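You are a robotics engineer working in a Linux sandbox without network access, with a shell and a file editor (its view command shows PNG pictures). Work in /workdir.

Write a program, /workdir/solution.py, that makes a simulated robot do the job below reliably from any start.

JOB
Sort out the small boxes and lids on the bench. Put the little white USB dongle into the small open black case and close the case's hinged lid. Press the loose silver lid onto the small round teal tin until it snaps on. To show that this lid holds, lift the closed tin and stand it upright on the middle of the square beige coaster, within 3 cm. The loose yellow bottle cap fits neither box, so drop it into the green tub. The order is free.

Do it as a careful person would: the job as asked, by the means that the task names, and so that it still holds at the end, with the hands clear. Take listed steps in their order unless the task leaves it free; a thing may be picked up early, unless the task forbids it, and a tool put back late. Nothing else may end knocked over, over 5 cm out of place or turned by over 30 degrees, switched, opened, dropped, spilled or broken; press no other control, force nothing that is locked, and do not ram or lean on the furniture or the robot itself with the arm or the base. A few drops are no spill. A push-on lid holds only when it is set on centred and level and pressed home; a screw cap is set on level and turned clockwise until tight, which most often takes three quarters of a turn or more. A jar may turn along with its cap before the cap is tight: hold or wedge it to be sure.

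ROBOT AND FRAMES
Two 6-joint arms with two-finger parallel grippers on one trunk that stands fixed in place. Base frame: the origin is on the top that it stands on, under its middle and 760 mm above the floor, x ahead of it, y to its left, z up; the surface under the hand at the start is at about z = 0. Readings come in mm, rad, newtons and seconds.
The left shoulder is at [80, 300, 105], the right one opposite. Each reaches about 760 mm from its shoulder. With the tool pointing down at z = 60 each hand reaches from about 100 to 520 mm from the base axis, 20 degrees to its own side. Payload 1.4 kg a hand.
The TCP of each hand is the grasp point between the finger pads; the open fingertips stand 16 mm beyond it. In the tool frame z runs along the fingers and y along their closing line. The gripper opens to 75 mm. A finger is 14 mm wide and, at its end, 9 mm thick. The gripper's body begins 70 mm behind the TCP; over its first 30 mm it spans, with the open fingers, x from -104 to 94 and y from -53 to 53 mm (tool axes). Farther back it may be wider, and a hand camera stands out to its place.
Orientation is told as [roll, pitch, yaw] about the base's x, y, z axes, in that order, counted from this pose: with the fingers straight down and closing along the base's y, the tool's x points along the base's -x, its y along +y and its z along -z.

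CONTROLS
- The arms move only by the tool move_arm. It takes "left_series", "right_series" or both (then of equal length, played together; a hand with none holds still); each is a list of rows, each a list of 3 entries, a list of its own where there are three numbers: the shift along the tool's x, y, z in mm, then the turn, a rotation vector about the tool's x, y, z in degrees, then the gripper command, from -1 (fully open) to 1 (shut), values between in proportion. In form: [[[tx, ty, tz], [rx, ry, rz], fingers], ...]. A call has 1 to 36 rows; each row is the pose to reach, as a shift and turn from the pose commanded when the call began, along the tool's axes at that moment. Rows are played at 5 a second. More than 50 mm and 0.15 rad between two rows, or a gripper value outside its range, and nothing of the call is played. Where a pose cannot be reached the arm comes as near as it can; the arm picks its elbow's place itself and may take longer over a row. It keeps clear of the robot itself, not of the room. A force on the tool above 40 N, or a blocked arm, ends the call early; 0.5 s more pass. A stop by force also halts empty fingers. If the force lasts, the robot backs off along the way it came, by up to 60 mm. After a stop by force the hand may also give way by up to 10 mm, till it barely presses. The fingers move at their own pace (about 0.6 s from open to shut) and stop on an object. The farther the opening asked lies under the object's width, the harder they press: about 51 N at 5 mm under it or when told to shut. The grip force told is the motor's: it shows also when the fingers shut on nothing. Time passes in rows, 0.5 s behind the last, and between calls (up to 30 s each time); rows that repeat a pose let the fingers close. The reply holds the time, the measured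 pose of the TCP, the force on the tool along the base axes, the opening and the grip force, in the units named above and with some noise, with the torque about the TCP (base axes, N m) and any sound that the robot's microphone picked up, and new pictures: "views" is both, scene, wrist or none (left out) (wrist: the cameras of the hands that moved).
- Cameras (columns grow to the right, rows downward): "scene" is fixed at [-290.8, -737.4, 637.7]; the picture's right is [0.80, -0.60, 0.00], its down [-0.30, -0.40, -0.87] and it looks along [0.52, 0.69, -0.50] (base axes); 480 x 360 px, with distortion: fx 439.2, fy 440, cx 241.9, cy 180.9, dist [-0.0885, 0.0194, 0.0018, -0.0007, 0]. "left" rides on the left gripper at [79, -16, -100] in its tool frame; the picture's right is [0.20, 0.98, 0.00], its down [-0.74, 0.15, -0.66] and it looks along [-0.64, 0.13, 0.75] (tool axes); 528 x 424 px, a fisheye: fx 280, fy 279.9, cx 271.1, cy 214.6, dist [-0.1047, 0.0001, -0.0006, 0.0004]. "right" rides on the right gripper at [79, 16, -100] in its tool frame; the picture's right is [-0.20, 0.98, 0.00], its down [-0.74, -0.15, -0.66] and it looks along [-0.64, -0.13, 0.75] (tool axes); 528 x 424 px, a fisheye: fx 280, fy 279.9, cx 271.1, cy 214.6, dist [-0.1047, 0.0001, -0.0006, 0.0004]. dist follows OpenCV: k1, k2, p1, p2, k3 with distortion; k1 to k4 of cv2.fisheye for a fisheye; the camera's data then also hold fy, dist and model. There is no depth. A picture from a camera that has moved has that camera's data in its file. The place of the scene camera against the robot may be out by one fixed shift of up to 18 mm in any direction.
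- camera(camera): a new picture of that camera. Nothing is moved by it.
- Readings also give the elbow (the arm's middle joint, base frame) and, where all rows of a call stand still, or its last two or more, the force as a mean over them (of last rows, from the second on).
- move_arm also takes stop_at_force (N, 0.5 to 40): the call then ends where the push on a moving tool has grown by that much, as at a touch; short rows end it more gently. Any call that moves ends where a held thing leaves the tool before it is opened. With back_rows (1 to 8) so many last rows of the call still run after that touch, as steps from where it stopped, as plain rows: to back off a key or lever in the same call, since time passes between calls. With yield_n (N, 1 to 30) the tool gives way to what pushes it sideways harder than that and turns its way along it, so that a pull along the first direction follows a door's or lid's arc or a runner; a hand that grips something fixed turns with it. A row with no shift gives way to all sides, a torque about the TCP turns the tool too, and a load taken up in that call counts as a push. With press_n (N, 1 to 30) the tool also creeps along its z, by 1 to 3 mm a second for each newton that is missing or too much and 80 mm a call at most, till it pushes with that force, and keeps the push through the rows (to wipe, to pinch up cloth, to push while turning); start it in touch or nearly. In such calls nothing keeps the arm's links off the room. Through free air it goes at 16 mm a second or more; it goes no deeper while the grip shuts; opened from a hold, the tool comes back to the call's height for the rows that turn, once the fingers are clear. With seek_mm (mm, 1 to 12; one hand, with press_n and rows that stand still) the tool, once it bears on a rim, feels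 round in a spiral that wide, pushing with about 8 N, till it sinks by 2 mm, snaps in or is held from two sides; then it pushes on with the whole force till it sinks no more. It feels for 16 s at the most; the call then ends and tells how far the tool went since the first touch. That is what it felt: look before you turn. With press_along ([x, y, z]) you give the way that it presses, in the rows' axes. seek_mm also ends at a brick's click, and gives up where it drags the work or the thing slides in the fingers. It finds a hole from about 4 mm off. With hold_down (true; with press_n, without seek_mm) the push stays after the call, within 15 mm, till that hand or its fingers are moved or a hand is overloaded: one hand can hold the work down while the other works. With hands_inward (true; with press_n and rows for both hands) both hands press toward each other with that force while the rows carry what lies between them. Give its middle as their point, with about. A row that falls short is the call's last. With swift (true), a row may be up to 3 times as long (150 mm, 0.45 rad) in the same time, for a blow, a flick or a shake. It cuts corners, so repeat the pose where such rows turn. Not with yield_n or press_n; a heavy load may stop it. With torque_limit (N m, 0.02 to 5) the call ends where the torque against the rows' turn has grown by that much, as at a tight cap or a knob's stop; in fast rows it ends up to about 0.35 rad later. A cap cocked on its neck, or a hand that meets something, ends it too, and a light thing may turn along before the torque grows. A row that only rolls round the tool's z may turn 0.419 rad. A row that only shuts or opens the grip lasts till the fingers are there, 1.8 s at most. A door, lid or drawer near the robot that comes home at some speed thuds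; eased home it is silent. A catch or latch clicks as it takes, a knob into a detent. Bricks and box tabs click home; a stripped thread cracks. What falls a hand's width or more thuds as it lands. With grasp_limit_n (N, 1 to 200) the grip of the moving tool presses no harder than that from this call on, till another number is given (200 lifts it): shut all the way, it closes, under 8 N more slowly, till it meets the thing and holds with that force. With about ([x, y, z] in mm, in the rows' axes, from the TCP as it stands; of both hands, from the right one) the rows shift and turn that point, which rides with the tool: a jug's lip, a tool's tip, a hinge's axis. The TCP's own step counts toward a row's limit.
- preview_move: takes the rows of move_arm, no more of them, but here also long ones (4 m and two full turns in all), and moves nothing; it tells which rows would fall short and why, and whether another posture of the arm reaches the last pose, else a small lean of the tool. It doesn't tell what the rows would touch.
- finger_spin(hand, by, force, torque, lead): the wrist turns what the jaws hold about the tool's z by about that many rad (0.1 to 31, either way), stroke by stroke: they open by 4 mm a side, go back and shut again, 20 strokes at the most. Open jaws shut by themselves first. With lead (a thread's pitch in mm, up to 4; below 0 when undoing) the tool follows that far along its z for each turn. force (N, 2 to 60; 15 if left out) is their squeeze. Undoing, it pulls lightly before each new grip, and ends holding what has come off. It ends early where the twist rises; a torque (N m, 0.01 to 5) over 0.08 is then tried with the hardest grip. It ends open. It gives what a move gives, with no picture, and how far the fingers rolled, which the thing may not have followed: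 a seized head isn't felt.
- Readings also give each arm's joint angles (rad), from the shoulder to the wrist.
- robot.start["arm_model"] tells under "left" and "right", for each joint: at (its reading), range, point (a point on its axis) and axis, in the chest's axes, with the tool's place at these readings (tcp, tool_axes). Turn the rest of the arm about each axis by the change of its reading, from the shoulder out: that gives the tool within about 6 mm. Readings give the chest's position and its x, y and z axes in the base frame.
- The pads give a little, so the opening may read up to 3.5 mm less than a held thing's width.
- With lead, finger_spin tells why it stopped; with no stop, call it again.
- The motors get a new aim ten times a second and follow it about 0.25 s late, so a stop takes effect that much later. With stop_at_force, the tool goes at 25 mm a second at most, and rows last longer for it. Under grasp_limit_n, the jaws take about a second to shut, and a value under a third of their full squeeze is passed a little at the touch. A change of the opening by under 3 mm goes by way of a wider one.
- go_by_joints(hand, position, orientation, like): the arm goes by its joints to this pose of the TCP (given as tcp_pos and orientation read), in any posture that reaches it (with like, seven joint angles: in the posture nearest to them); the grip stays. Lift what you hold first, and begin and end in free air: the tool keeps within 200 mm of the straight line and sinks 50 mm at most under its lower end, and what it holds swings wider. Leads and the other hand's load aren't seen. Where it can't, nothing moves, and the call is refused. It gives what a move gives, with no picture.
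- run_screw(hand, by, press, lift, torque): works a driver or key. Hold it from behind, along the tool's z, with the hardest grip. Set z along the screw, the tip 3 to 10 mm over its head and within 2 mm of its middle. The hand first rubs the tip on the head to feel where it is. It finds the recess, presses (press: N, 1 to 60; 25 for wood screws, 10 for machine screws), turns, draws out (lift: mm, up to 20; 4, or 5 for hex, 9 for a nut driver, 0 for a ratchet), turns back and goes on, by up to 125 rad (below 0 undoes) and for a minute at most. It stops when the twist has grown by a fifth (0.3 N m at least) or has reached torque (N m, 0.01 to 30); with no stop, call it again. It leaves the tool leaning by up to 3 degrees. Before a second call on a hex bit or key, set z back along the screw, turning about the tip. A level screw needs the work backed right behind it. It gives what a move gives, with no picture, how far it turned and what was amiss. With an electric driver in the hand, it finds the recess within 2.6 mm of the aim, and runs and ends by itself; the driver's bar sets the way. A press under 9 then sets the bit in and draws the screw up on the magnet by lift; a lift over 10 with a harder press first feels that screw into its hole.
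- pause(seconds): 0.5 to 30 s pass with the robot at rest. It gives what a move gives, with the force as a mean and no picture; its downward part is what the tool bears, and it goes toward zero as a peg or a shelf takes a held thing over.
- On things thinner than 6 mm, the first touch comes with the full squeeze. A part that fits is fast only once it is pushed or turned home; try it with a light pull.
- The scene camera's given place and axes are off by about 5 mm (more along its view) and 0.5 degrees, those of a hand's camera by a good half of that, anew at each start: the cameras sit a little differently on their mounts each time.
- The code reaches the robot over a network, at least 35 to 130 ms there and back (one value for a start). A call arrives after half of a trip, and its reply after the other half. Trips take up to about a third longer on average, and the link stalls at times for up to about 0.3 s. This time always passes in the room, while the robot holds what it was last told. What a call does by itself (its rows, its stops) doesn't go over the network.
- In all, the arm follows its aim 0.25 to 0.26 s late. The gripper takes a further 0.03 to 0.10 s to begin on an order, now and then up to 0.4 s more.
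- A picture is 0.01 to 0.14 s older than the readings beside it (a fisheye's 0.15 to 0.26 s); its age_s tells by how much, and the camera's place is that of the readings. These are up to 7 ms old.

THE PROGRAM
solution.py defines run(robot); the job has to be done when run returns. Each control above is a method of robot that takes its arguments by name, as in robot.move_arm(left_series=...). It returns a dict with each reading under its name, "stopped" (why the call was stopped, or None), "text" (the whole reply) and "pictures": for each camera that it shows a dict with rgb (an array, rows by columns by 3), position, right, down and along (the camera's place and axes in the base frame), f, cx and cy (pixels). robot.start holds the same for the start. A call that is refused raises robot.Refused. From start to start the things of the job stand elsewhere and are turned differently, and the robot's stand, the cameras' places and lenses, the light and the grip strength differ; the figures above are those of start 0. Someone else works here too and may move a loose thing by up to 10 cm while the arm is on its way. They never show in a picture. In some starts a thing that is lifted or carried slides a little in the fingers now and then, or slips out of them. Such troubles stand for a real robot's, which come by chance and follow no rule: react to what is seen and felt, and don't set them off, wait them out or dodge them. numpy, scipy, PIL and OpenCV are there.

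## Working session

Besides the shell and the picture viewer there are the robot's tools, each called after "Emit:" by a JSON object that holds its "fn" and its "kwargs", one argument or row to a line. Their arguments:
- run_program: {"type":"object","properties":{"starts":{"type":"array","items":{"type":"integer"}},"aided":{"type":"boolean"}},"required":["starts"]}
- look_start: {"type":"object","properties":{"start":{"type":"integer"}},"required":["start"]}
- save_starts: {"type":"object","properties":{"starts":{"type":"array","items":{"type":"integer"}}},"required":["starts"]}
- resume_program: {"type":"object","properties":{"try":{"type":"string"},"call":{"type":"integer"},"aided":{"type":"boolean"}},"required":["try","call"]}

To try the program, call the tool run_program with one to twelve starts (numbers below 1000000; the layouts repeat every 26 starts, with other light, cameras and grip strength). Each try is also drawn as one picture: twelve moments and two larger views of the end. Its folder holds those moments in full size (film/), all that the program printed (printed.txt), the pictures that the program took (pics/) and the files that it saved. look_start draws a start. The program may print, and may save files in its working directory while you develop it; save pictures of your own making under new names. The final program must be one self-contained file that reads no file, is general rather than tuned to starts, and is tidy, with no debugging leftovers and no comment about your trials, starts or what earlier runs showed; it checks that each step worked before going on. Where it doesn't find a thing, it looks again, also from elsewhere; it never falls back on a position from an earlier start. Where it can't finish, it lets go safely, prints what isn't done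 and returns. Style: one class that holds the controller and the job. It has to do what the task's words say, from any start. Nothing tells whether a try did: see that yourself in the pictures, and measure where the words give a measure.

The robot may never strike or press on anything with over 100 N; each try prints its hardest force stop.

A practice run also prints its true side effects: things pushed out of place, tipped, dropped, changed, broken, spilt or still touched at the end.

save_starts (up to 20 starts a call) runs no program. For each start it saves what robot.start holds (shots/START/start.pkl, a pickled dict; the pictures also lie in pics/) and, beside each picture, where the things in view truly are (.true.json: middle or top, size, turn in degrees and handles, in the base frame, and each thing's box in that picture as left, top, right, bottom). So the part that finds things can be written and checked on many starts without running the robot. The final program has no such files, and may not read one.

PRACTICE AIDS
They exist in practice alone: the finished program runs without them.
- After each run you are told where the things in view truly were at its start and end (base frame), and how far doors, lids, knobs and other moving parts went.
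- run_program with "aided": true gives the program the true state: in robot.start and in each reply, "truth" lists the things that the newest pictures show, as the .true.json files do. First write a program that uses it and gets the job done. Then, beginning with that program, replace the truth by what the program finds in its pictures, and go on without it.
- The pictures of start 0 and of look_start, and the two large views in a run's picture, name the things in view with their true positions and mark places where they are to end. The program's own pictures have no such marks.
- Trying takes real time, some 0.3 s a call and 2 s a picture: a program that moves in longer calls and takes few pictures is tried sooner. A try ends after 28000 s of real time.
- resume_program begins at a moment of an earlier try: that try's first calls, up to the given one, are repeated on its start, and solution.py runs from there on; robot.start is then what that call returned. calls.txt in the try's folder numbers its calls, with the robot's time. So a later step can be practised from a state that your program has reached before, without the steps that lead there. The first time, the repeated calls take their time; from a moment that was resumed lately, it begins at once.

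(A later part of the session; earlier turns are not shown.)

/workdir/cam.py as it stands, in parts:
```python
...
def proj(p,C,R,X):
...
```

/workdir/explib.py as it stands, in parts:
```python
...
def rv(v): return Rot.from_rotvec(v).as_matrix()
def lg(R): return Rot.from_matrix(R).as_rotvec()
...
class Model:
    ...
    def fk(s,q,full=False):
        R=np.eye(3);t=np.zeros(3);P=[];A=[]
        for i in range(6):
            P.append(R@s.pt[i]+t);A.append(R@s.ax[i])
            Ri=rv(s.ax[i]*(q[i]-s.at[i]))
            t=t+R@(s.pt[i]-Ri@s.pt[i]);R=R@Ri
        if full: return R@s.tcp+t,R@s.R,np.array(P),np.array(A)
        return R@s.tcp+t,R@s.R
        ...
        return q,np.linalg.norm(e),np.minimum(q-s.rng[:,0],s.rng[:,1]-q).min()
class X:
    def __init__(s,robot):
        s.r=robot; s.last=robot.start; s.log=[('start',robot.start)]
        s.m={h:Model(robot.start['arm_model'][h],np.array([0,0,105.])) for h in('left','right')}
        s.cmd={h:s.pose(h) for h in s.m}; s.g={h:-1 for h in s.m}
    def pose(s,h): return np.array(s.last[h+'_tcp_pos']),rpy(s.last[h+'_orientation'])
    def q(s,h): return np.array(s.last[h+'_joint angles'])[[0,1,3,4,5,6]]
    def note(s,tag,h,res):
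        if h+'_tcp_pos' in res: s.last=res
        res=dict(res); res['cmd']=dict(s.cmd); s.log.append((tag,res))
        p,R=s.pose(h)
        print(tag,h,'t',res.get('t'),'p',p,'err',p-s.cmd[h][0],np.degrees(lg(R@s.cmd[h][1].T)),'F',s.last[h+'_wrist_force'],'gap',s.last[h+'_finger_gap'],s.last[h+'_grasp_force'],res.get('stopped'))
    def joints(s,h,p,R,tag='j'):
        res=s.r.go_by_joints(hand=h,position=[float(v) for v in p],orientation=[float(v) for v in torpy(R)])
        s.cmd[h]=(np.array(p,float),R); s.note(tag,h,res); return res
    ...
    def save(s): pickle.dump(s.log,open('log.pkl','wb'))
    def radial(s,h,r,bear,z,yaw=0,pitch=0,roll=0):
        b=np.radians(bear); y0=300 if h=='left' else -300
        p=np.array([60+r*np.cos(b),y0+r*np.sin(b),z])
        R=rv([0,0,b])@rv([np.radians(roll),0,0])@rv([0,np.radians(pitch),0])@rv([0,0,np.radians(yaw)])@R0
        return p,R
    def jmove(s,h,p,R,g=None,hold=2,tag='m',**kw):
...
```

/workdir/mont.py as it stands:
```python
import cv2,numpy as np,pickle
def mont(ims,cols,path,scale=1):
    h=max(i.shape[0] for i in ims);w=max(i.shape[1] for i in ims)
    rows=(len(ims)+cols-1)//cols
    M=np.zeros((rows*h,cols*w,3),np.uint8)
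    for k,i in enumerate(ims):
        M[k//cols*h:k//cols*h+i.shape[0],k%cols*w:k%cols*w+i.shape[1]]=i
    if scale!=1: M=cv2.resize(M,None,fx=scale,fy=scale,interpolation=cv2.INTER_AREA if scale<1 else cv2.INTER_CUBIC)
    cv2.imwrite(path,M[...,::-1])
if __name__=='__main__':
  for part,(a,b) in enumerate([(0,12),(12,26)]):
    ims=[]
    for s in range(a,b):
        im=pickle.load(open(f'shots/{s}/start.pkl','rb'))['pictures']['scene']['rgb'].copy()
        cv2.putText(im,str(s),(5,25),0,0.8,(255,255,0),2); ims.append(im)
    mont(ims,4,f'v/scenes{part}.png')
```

```bash
cd /workdir; python3 fit0.py 005_start9 | tail -38 | cut -c1-200
```

```text
r [-0.   -0.11  1.84  1.42  1.57 -0.  ] [ 0.    3.87  4.77 -0.04  0.   -0.  ] [-0.91 -0.28 -0.07  0.58 -0.34 -0.05] [-0.25 -0.37  0.21 -0.18 -0.58 -0.2 ]
r [ 0.52 -0.11  1.83  1.42  1.57 -0.  ] [ 0.    3.88  4.77 -0.03  0.   -0.  ] [-0.35  0.31 -0.19 -0.14 -0.01  0.12] [ 0.2   0.    0.06 -0.    0.13  0.08]
r [ 1.05 -0.11  1.83  1.42  1.57  0.  ] [ 0.    3.92  4.77 -0.03  0.    0.  ] [-0.81 -0.42 -1.77 -0.59 -0.09  0.17] [ 0.3   0.04  0.57 -0.14  0.38  0.13]
r [ 0.95  0.21  1.5   1.43  1.57 -0.  ] [ 0.    6.42  4.76 -0.04  0.   -0.  ] [-0.93 -0.16 -0.95 -0.53 -0.27 -0.02] [ 0.21 -0.03  0.36 -0.05  0.52  0.24]
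r [0.52 0.28 1.39 1.46 1.57 0.  ] [ 0.    7.    4.75 -0.03  0.    0.  ] [ 0.48 -0.31  0.09 -0.02 -0.11 -0.05] [-0.09  0.02 -0.09 -0.01  0.08 -0.04]
r [ 0.63  0.23  1.48  1.44  1.57 -0.76] [ 0.    6.61  4.81  0.01 -0.13 -0.  ] [ 1.56  1.03  0.09 -0.38  0.49 -0.24] [-0.08  0.82 -0.78  0.58  0.02  0.16]
r [ 0.67  0.12  1.6   1.42  1.57 -1.42] [ 0.    5.92  4.93  0.12 -0.19 -0.  ] [-0.44 -0.43 -0.92 -0.01  0.05 -0.3 ] [-0.05  0.01  0.19 -0.16 -0.03  0.25]
r [0.42 0.23 1.48 1.44 1.57 0.76] [ 0.    6.61  4.82  0.02  0.13 -0.  ] [-0.28  0.01  0.93 -0.02  0.02  0.1 ] [ 0.05  0.01 -0.23  0.23  0.01 -0.05]
r [0.38 0.12 1.6  1.42 1.57 1.42] [0.   5.89 4.93 0.12 0.19 0.  ] [-0.62 -0.11  0.87  0.01 -0.1   0.16] [ 0.03 -0.09 -0.11  0.11  0.02 -0.13]
r [0.79 0.58 1.08 1.48 1.57 0.01] [ 0.    9.11  4.73 -0.03  0.   -0.  ] [-0.48 -0.1   0.1  -0.27 -0.18 -0.1 ] [ 0.06 -0.08  0.11  0.03  0.32  0.16]
r [ 0.69  0.26  1.62  1.43  1.98 -1.02] [ 0.    6.64  4.6  -0.22 -0.5   0.01] [ 0.82  0.72 -1.38 -0.02  0.17 -0.07] [-0.02  0.34 -0.11 -0.07 -0.1   0.04]
r [0.01 0.25 1.62 1.43 1.17 1.02] [ 0.    6.62  4.61 -0.21  0.49 -0.01] [ 1.06 -0.09  1.07  0.25 -0.19  0.03] [-0.02  0.19 -0.4   0.06 -0.24 -0.1 ]
r [ 0.35 -0.19  1.7   1.3   1.57  0.01] [ 0.    3.63  5.18  0.58  0.   -0.  ] [-0.57  1.27  0.77  0.01 -0.18 -0.04] [ 0.35 -0.06 -0.19  0.08  0.18  0.35]
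r [0.35 0.05 1.79 1.47 1.57 0.  ] [ 0.    4.87  4.48 -0.35 -0.    0.  ] [-0.13  0.28 -0.3   0.1  -0.27  0.03] [ 0.08 -0.14  0.04 -0.2  -0.    0.05]
r [0.53 0.44 1.22 1.48 1.57 0.  ] [ 0.    8.12  4.73 -0.04  0.   -0.  ] [ 0.38 -0.11  0.46  0.15 -0.05  0.01] [-0.06  0.03 -0.19  0.05 -0.1  -0.07]
r [0.53 0.43 1.4  1.31 1.57 0.01] [ 0.    8.15  4.77 -0.05  0.   -0.  ] [-0.18  0.48  0.24 -0.04 -0.02  0.03] [ 0.09  0.02 -0.09  0.07  0.05  0.06]
r [0.53 0.43 1.51 1.2  1.57 0.01] [ 0.    8.11  4.73 -0.05  0.   -0.  ] [ 0.1  -0.07  0.17  0.05 -0.1   0.05] [-0.   -0.06 -0.01 -0.04  0.01 -0.05]
r [0.53 0.45 1.58 1.11 1.57 0.01] [ 0.    8.17  4.67 -0.04  0.   -0.  ] [ 0.86 -0.45  0.22  0.04 -0.15  0.06] [-0.1   0.01 -0.14 -0.02  0.05 -0.16]
r [0.53 0.44 1.24 1.47 1.57 0.  ] [ 0.    8.13  4.74 -0.05  0.    0.  ] [ 0.45 -0.6   0.18  0.08 -0.01 -0.09] [-0.15 -0.   -0.05  0.01 -0.06 -0.06]
l [-0.   -0.1   1.82  1.43  1.57 -0.  ] [ 0.    3.94  4.75 -0.05  0.   -0.  ] [ 0.05 -0.41  0.41 -0.5   0.03 -0.11] [ 0.02  0.04 -0.08  0.07 -0.49 -0.09]
l [ 0.52 -0.1   1.81  1.43  1.57 -0.  ] [ 0.    3.97  4.76 -0.04  0.   -0.  ] [-0.5   0.19 -0.56 -0.14 -0.07 -0.07] [ 0.03 -0.18  0.23 -0.18 -0.09 -0.04]
l [ 1.04 -0.11  1.83  1.42  1.57 -0.01] [ 0.    3.92  4.77 -0.04  0.   -0.  ] [-0.72  0.23 -1.16  0.31 -0.14 -0.01] [ 0.2  -0.05  0.39 -0.14  0.28  0.19]
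l [ 0.95  0.2   1.5   1.43  1.57 -0.01] [ 0.    6.38  4.77 -0.03 -0.    0.  ] [-0.41  0.22 -0.72  0.25 -0.11  0.06] [ 0.06 -0.05  0.27 -0.09  0.23  0.12]
l [ 0.52  0.28  1.41  1.45  1.57 -0.  ] [ 0.    7.01  4.76 -0.03 -0.    0.  ] [ 0.52  0.43  0.8  -0.07  0.02  0.06] [-0.14  0.06 -0.27  0.19 -0.07 -0.08]
l [ 0.63  0.23  1.47  1.45  1.57 -0.76] [ 0.    6.63  4.81  0.01 -0.14  0.  ] [-0.19  0.42  0.43 -0.11  0.01  0.2 ] [-0.12 -0.04 -0.09  0.08 -0.09  0.08]
l [ 0.67  0.12  1.6   1.42  1.57 -1.42] [ 0.    5.91  4.93  0.12 -0.19 -0.  ] [-0.13  0.53  0.11 -0.03  0.13  0.2 ] [-0.11  0.04 -0.11  0.15 -0.1   0.09]
l [0.42 0.22 1.48 1.44 1.57 0.76] [ 0.    6.57  4.82  0.02  0.13 -0.  ] [-0.25 -0.48  0.79  0.06 -0.08 -0.16] [ 0.15  0.06 -0.3   0.2   0.09 -0.01]
l [0.38 0.13 1.59 1.43 1.57 1.42] [0.   5.93 4.92 0.12 0.19 0.  ] [-0.46 -0.23  0.51  0.05  0.01 -0.1 ] [ 0.08 -0.   -0.13  0.16  0.04 -0.02]
l [0.79 0.58 1.06 1.49 1.57 0.01] [ 0.    9.16  4.73 -0.04  0.   -0.  ] [ 0.02  0.13  0.9  -0.12 -0.28  0.28] [-0.08 -0.17 -0.08 -0.03  0.11  0.2 ]
l [ 0.69  0.26  1.61  1.43  1.97 -1.02] [ 0.    6.68  4.6  -0.22 -0.5   0.01] [ 0.54 -1.34 -0.39 -0.08  0.11  0.01] [ 0.11  0.31 -0.35  0.11 -0.15  0.11]
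l [0.01 0.25 1.62 1.42 1.16 1.02] [ 0.    6.6   4.61 -0.21  0.5  -0.01] [ 0.21  0.13  0.82 -0.2  -0.28 -0.11] [-0.01  0.02 -0.18 -0.06 -0.18 -0.16]
l [ 0.35 -0.19  1.69  1.29  1.57  0.01] [ 0.    3.65  5.18  0.58  0.   -0.  ] [-0.19 -0.56  0.38 -0.2  -0.06  0.  ] [ 0.07 -0.04 -0.08 -0.   -0.13  0.12]
l [0.35 0.06 1.79 1.46 1.57 0.  ] [ 0.    4.92  4.47 -0.35  0.   -0.  ] [ 0.46  0.29 -0.05 -0.3  -0.15  0.21] [-0.23 -0.05 -0.06 -0.14 -0.23 -0.06]
l [0.95 0.27 1.45 1.41 1.57 0.  ] [ 0.    6.94  4.77 -0.04  0.   -0.  ] [-0.86  0.23 -0.39  0.21 -0.12 -0.05] [ 0.16 -0.11  0.26 -0.05  0.22  0.1 ]
l [0.95 0.28 1.61 1.25 1.57 0.  ] [ 0.    6.98  4.77 -0.04  0.   -0.  ] [-0.32 -0.33 -0.5   0.24 -0.09 -0.16] [0.17 0.12 0.02 0.01 0.22 0.02]
l [ 0.94  0.29  1.71  1.15  1.57 -0.01] [ 0.    7.    4.7  -0.04  0.   -0.  ] [ 0.13 -0.35 -0.55  0.25 -0.04 -0.17] [ 0.11  0.22 -0.08  0.04  0.18 -0.06]
l [ 0.94  0.32  1.77  1.05  1.57 -0.01] [ 0.    7.11  4.6  -0.04  0.   -0.  ] [ 1.19  0.15 -0.81  0.29 -0.03  0.  ] [-0.14  0.3  -0.12  0.03  0.2  -0.13]
l [ 0.95  0.3   1.42  1.42  1.57 -0.  ] [ 0.    7.15  4.76 -0.05  0.   -0.  ] [ 0.92 -0.21 -0.58  0.28 -0.03  0.08] [-0.1   0.26 -0.12  0.07  0.19 -0.02]
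```

```bash
cd /workdir; cat > fit1.py <<'E'
import pickle,sys,numpy as np
from explib import *
from scipy.optimize import least_squares
for run in sys.argv[1:]:
    V,M,start=pickle.load(open(f'runs/{run}/ba.pkl','rb'))
    mod={h:Model(start['arm_model'][h],np.array([0,0,105.])) for h in('left','right')}
    for v in V:
        p,R,P,A=mod[v['h']].fk(v['q'],True)
        J=np.vstack([np.cross(A,v['C0']-P).T,A.T]); v['J']=J
        pts=[(P[1]+P[2])/2,P[2],(P[2]+P[3])/2,P[3],P[4],(P[5]+0.5*(p-P[5]))]; ms=[0.6,0.6,0.5,0.4,0.4,0.9]; lk=[1,1,2,2,3,5]
        v['tau']=np.array([sum(np.cross(x-P[j],[0,0,-9.81*m])@A[j] for x,m,l in zip(pts,ms,lk) if l>=j) for j in range(6)])/1000
    N=36
    for name,use in [('+tilt',(1,0,0)),('+scale',(0,1,0)),('+sin',(0,0,1)),('+tilt+scale',(1,1,0))]:
        def res(x,raw=False):
            out=[]
            Rg=rv([0,0,x[2]*.01])
            for v in V:
                t=x[4:4+N] if v['h']=='left' else x[4+N:]
                m=mod[v['h']]
                dq=t[:6]*.01+t[12:18]*v['tau']*.01+use[1]*t[24:30]*(v['q']-m.at)*.01+use[2]*(t[24:30]*np.sin(v['q']-m.at)+t[30:36]*(np.cos(v['q']-m.at)-1))*.01
                p0,Ra=m.fk(v['q']); p1,Rb=m.fk(v['q']+dq)
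                D=Rb@Ra.T
                C=p1+D@(v['C0']-p0)+Rb@t[6:9]; R=D@v['R0']@rv(t[9:12]*.01)
                B=rv(use[0]*np.r_[t[18:20],0]*.01); b=m.pt[0]*[1,1,0]
                C=b+B@(C-b)+use[0]*t[20:23];R=B@R
                Cm=Rg@v['C']*(1+x[3]*.01)+np.r_[x[:2],0]
                out.append(np.r_[Cm-C,np.degrees(lg(Rg@v['R']@R.T))])
            out=np.array(out)
            if raw: return out
            pr=np.r_[[20,20,5,5],np.tile(np.r_[[5]*6,[2]*3,[.4]*3,[.5]*6,[2]*2,[1]*4,[2]*12],2)]
            return np.r_[(out/[.5,.5,.5,.1,.1,.1]).ravel(),x/pr]
        s=least_squares(res,np.zeros(4+2*N));r=res(s.x,True)
        print(run,name,'rms',np.sqrt((r**2).mean(0)),'gauge',s.x[:4])
        for t in(s.x[4:4+N],s.x[4+N:]): print('    off',np.degrees(t[:6]*.01),'mount',t[6:9],'sag',np.degrees(t[13:17]*.01),*(('tilt',np.degrees(t[18:20]*.01),t[20:23]) if use[0] else ()),t[24:] if any(use[1:]) else '')
E
python3 fit1.py 005_start0 005_start9 005_start20
```

```text
005_start0 +tilt rms [0.48 0.49 0.37 0.06 0.09 0.11] gauge [-14.38  -3.66   2.57   1.49]
    off [-0.84  0.34  0.17  2.66 -0.46 -0.37] mount [ 2.65  1.6  -2.03] sag [0.03 0.14 0.61 0.4 ] tilt [ 0.25 -0.88] [ 0.06 -0.27 -0.56] 
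    off [ 1.54  0.62 -0.47  1.27  1.8  -2.85] mount [ 4.29  1.18 -1.29] sag [0.04 0.11 0.47 0.22] tilt [ 0.24 -0.67] [-0.03  0.28 -1.57] 
005_start0 +scale rms [0.57 0.49 0.67 0.18 0.12 0.09] gauge [-11.84  -2.23   2.33   1.77]
    off [-0.78  0.31 -0.75  2.68  0.19 -0.35] mount [ 3.18  1.37 -2.38] sag [0.01 0.24 0.49 0.16] [ 0.1   0.51  0.03 -0.39  0.4  -0.29  0.    0.    0.   -0.    0.   -0.  ]
    off [ 1.36  0.29 -1.55  1.24  1.93 -2.81] mount [ 4.56  1.29 -0.9 ] sag [ 0.05  0.24  0.38 -0.1 ] [ 0.36  0.16  0.53 -0.34 -0.01 -0.18  0.    0.    0.    0.    0.    0.  ]
005_start0 +sin rms [0.57 0.49 0.64 0.17 0.11 0.09] gauge [-11.84  -2.24   2.34   1.74]
    off [-0.75  0.17 -0.77  2.68  0.22 -0.33] mount [ 3.12  1.39 -2.34] sag [0.03 0.25 0.49 0.12] [ 0.07  0.51 -0.19 -0.38  0.39 -0.38 -0.05 -0.67 -1.38 -0.31  3.32  0.02]
    off [ 1.42  0.25 -1.66  1.19  1.94 -2.79] mount [ 4.48  1.3  -1.03] sag [ 0.05  0.28  0.39 -0.12] [-0.11 -0.35  0.11 -0.38 -0.01 -0.22 -0.93  1.78 -1.52 -0.35  0.94  0.19]
005_start0 +tilt+scale rms [0.46 0.49 0.37 0.06 0.07 0.09] gauge [-14.6   -3.58   2.53   1.52]
    off [-0.85  0.81  0.06  2.74 -0.44 -0.38] mount [ 2.88  1.57 -1.93] sag [-0.02  0.15  0.57  0.2 ] tilt [ 0.23 -0.87] [ 0.06 -0.31 -0.65] [ 0.07  0.65 -0.04 -0.35 -0.38 -0.25 -0.   -0.    0.   -0.    0.    0.  ]
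    off [ 1.44  0.5  -0.75  1.45  1.79 -2.85] mount [ 4.47  1.18 -0.7 ] sag [ 0.06  0.12  0.41 -0.01] tilt [ 0.22 -0.69] [-0.03  0.32 -1.75] [ 0.31 -0.17  0.24 -0.71 -0.58 -0.18  0.    0.    0.    0.    0.    0.  ]
005_start9 +tilt rms [0.51 0.53 0.35 0.09 0.11 0.13] gauge [-2.68 -6.45  3.06 -0.29]
    off [ 0.28  0.79 -0.34  1.09  1.84  3.72] mount [ 1.81 -0.34  0.04] sag [0.   0.05 0.51 0.16] tilt [-0.07 -0.79] [ 0.02 -0.06 -1.63] 
    off [-0.51  0.8   0.58 -0.14 -1.66 -3.87] mount [-2.65 -0.76  0.49] sag [0.03 0.01 0.57 0.11] tilt [-0.08 -1.11] [-0.01  0.07 -1.08] 
005_start9 +scale rms [0.59 0.48 0.71 0.24 0.16 0.1 ] gauge [ 0.45 -7.3   3.19  0.02]
    off [ 0.18  0.   -1.42  0.95  2.2   3.73] mount [ 2.29 -0.56 -0.03] sag [ 0.09  0.17  0.45 -0.01] [ 0.06 -0.36  0.75 -0.04  0.44 -0.23  0.    0.    0.   -0.    0.   -0.  ]
    off [-0.61  0.12 -0.33 -0.2  -1.07 -3.91] mount [-2.22 -0.46  0.04] sag [ 0.05  0.11  0.53 -0.15] [ 0.38 -0.04  0.35  0.84  0.49 -0.29  0.    0.    0.    0.    0.    0.  ]
005_start9 +sin rms [0.57 0.49 0.67 0.23 0.15 0.09] gauge [ 0.47 -7.26  3.21 -0.02]
    off [ 0.23  0.43 -1.46  0.9   2.22  3.76] mount [ 2.22 -0.52 -0.13] sag [0.02 0.2  0.46 0.01] [-0.3  -0.13  0.83 -0.06  0.48 -0.29 -0.64  2.04  0.68  0.01  2.8   0.1 ]
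    off [-0.54  0.19 -0.6  -0.21 -1.03 -3.88] mount [-2.31 -0.51  0.15] sag [ 0.04  0.17  0.53 -0.14] [ 0.2  -0.6   0.03  0.6   0.52 -0.37 -0.37  2.69 -1.07  0.63  3.83 -0.04]
005_start9 +tilt+scale rms [0.51 0.51 0.36 0.09 0.11 0.11] gauge [-3.21 -6.57  3.   -0.1 ]
    off [ 0.3   0.49 -0.78  1.22  1.86  3.73] mount [ 2.17 -0.4   0.12] sag [0.07 0.07 0.5  0.05] tilt [-0.09 -0.79] [ 0.01  0.22 -1.51] [ 0.06 -0.48  0.52  0.05 -0.26 -0.21 -0.   -0.   -0.    0.    0.    0.  ]
    off [-0.63  0.65  0.66 -0.13 -1.65 -3.87] mount [-2.19 -0.71  0.36] sag [ 0.06 -0.03  0.63 -0.03] tilt [-0.06 -1.11] [-0.01 -0.21 -0.68] [ 0.27 -0.17  0.35  0.65 -0.43 -0.26  0.    0.    0.    0.    0.    0.  ]
005_start20 +tilt rms [0.47 0.5  0.45 0.08 0.12 0.11] gauge [  0.32 -10.21   1.86   0.03]
    off [ 1.07  0.57  0.05 -3.11  0.8   2.08] mount [ 6.66  0.59 -5.21] sag [0.05 0.1  0.54 0.3 ] tilt [-0.2  -1.26] [-0.01 -0.45 -0.05] 
    off [-0.8   0.11  0.1  -0.68 -0.54 -4.56] mount [ 0.71  0.38 -1.21] sag [0.04 0.04 0.52 0.27] tilt [-0.18 -0.78] [ 0.01  0.48 -2.03] 
005_start20 +scale rms [0.62 0.54 0.78 0.24 0.16 0.09] gauge [  3.86 -10.7    1.62   0.28]
    off [ 1.2  -0.11 -0.63 -3.13  1.28  2.09] mount [ 7.02  0.33 -6.47] sag [0.06 0.11 0.48 0.  ] [ 0.12  0.04  0.2   0.64  0.79 -0.19 -0.   -0.   -0.   -0.   -0.   -0.  ]
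    off [-0.91  0.57 -1.3  -0.8  -0.03 -4.49] mount [ 1.    0.58 -0.69] sag [-0.04  0.26  0.4   0.03] [ 0.14  1.01 -0.05 -0.43  0.35 -0.24  0.    0.    0.    0.    0.    0.  ]
005_start20 +sin rms [0.61 0.55 0.76 0.24 0.15 0.08] gauge [  3.89 -10.7    1.62   0.24]
    off [ 1.22 -0.25 -0.63 -3.12  1.32  2.11] mount [ 6.94  0.38 -6.32] sag [ 0.08  0.11  0.47 -0.02] [ 0.26  0.07  0.04  0.65  0.78 -0.24  0.29 -0.99 -0.76 -0.01  3.66 -0.07]
    off [-0.94  0.39 -1.4  -0.78  0.   -4.46] mount [ 0.95  0.62 -0.52] sag [-0.02  0.29  0.4   0.01] [ 0.55  0.45 -0.52 -0.41  0.33 -0.33  0.73  1.13 -1.62 -0.62  2.81  0.25]
005_start20 +tilt+scale rms [0.48 0.5  0.44 0.07 0.1  0.08] gauge [  0.24 -10.11   1.88  -0.05]
    off [ 1.03  0.88  0.56 -3.22  0.8   2.08] mount [ 6.77  0.6  -5.5 ] sag [0.01 0.04 0.59 0.17] tilt [-0.19 -1.26] [-0.01 -0.63  0.07] [ 0.1   0.5  -0.14  0.51 -0.34 -0.19  0.    0.   -0.   -0.   -0.   -0.  ]
    off [-0.8   0.35 -0.06 -0.54 -0.56 -4.55] mount [ 0.76  0.38 -0.83] sag [0.01 0.05 0.41 0.08] tilt [-0.21 -0.79] [ 0.01  0.66 -2.54] [ 0.06  0.24 -0.14 -1.1  -0.29 -0.23  0.    0.    0.    0.    0.    0.  ]
```

```bash
cd /workdir; cat > crop.py <<'E'
import pickle,sys
from mont import *
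from cam import *
def crops(run,name,n=4,half=60,gam=1.0,zoom=3):
    V,M,start=pickle.load(open(f'runs/{run}/ba.pkl','rb'))
    t=[t for t in start['truth'] if t['name']==name][0]; X=np.array(t['centre'])
    out=[]
    for v in sorted(V,key=lambda v:np.linalg.norm(v['C']-X)):
        u=proj(v['p'],v['C'],v['R'],X[None])[0]
        if not(60<u[0]<470 and 35<u[1]<200): continue
        im=cv2.getRectSubPix(v['p']['rgb'],(2*half,2*half),(float(round(u[0]))+.5,float(round(u[1]))+.5))
        im=(255*(im/255.)**gam).astype(np.uint8)
        out.append(cv2.resize(im,None,fx=zoom,fy=zoom,interpolation=cv2.INTER_CUBIC))
        if len(out)==n: break
    return out
if __name__=='__main__':
    ims=[]
    ims+=crops('005_start0','tin lid',3)+crops('005_start9','tin lid',2)
    ims+=crops('005_start0','usb dongle',2)+crops('005_start9','usb dongle',1)+crops('005_start7','string cleaner tin',2)
    for r in ['005_start7','005_start9','005_start20']: ims+=crops(r,'charging case',5,gam=0.55)
    mont(ims,5,'v/a.png')
E
python3 crop.py
```

```text
(no output)
```

View /workdir/v/a.png

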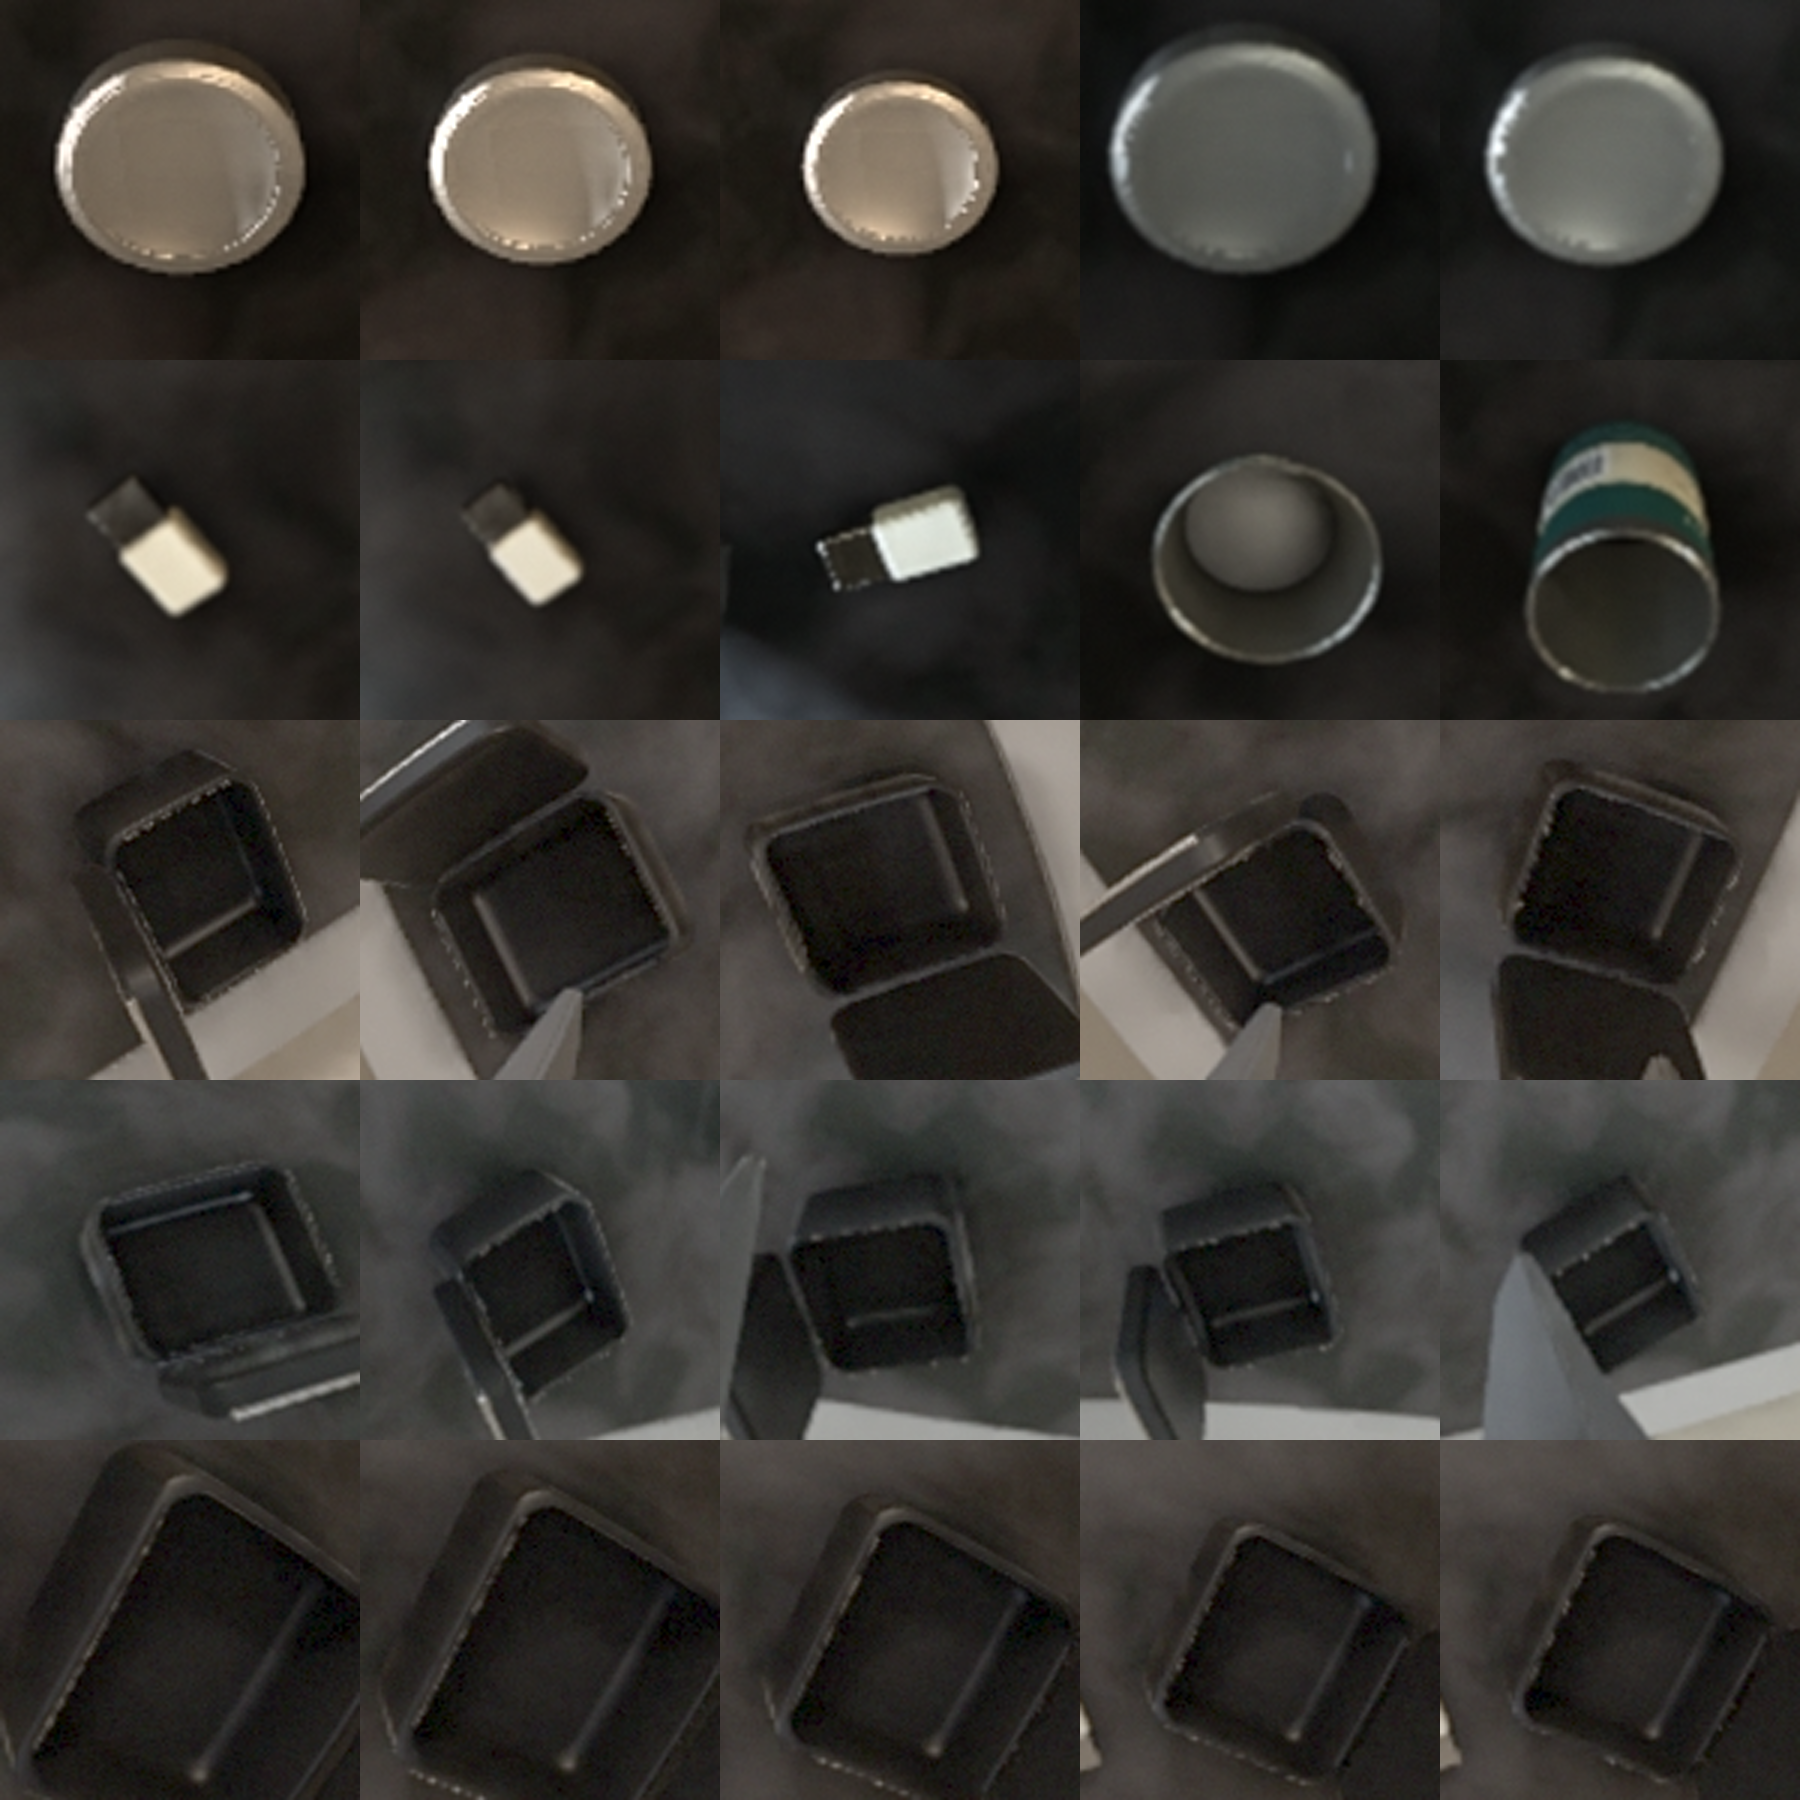

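```bash
cd /workdir; sed -i "s/^        print(tag,h,'t'/        if s.verbose: print(tag,h,'t'/; s/^class X:/class X:\n    verbose=False/" explib.py; cat > e3.py <<'E'
def run(robot):
    x=X(robot)
    try:
        for h,sg in(('right',1),('left',-1)):
            p,R=x.radial(h,300,0,145); x.joints(h,p,R)
            for (r_,b,z,yaw,pitch,roll) in [(200,0,150,0,0,0),(200,45,150,0,0,0),(300,30,150,0,0,0),(300,30,150,80,0,0),(300,30,150,-80,0,0),(300,20,140,80,0,-25),(250,20,200,0,-20,0)]:
                p,R=x.radial(h,r_,b*sg,z,yaw*sg,pitch,roll*sg)
                x.jmove(h,p,R,tag='view',views='wrist')
            p,R=x.radial(h,330,0,200,0,-40)
            for g in (-1,-.5,0,.5,1,-1):
                x.jmove(h,p,R,g=g,hold=5,tag='gap',views='wrist')
        pl,Rl=x.radial('left',280,-35,60,0); 
        pr,Rr=x.radial('right',240,35,130,55,-0,0)
        x.jmove('right',pr,Rr,g=-1)
        for yaw,g in((35,-1),(35,1),(-55,1),(-55,-1),(110,-1)):
            pl,Rl=x.radial('left',330,-42,110,yaw); x.jmove('left',pl,Rl,g=g,hold=5)
            x.jmove('right',pr,Rr,tag='other',views='wrist')
    finally:
        x.save()
E
cat explib.py e3.py > solution.py
```

```text
(no output)
```

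Emit:
{"fn": "run_program", "kwargs": {
  "starts": [4],
  "aided": true
}}

```text
start 4: the program ran to its end; ended at 95 s after 39 calls; force stops 0; side effects: none; picture: runs/006_start4/film.png
truly, at the start (base frame, mm): usb dongle middle [186.0, 25.0, 4.0], turned -149.0 degrees; charging case middle [317.0, 216.0, 15.0], turned 179.0 degrees; charging case lid middle [317.0, 177.0, 58.0], turned to 100.0 degrees (shut 0.0, open 100.0); string cleaner tin middle [212.0, -178.0, 39.0], turned 117.0 degrees; stone coaster middle [287.0, 1.0, 6.0], turned -154.0 degrees; lid middle [250.0, -310.0, 7.0], turned 0.0 degrees; dead cell tub middle [276.0, -491.0, 35.0], turned -122.0 degrees; tin lid middle [350.0, -230.0, 6.0], turned 0.0 degrees; headphones middle [270.0, 430.0, 37.0], turned 80.0 degrees; pen pot middle [380.0, 590.0, 49.0], turned 0.0 degrees; marker pen middle [50.0, 530.0, 9.0], turned 70.0 degrees
truly, at the end (base frame, mm): usb dongle middle [186.0, 25.0, 4.0], turned -149.0 degrees; charging case middle [317.0, 216.0, 15.0], turned 179.0 degrees; charging case lid middle [317.0, 177.0, 58.0], turned to 100.0 degrees (shut 0.0, open 100.0); string cleaner tin middle [212.0, -178.0, 39.0], turned 117.0 degrees; stone coaster middle [287.0, 1.0, 6.0], turned -154.0 degrees; lid middle [250.0, -310.0, 7.0], turned 0.0 degrees; dead cell tub middle [276.0, -491.0, 35.0], turned -122.0 degrees; tin lid middle [350.0, -230.0, 6.0], turned 0.0 degrees; headphones middle [270.0, 430.0, 37.0], turned 80.0 degrees
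truly, parts that move: charging case lid turns from 0 (shut) to 100 (open) degrees: 100 at the start, 100 to 100 on the way, 100 at the end
SHORT 0.007, 1.569]
right_wrist_force: [-0.1, -0.5, 1.4]
right_ft_torque: [0.04, -0.02, -0.02]
right_finger_gap: 74.9
right_grasp_force: 0.1
right_joint angles: [0.745, -0.026, 0.0, 1.831, 1.328, 1.567, -0.824]
right_elbow: [68.1, -290.9, 366.9]
left joints allow a turn about the tool's z of: [0.0, -2.967]
chest position: [-0.1, 0.1, 105.0]
chest axes: [[1.0, 0.0, 0.0], [0.0, 1.0, 0.0], [0.0, 0.0, 1.0]]
SHORT , -0.007, 1.569]
right_wrist_force: [0.7, -0.7, 0.3]
right_ft_torque: [0.03, 0.03, 0.01]
right_finger_gap: 74.9
right_grasp_force: 0.0
right_joint angles: [0.745, -0.026, 0.0, 1.831, 1.328, 1.569, -0.824]
right_elbow: [68.1, -290.9, 366.9]
left joints allow a turn about the tool's z of: [0.0, -2.967]
chest position: [-0.1, 0.1, 105.0]
chest axes: [[1.0, 0.0, 0.0], [0.0, 1.0, 0.0], [0.0, 0.0, 1.0]]
```

```bash
cd /workdir; python3 - <<'E'
import pickle
from mont import *
L=pickle.load(open('runs/006_start4/log.pkl','rb'))
ims=[]
for t,r in L:
    if t in('gap','other'):
        for c,p in r['pictures'].items():
            if t=='gap' and c=='left': continue
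            im=(255*(p['rgb']/255.)**.7).astype(np.uint8);cv2.putText(im,str(r[c+'_finger_gap']),(5,25),0,0.8,(255,255,0),2); ims.append(im)
mont(ims[:5]+ims[6:],3,'v/a.png',1.15)
E
```

```text
(no output)
```

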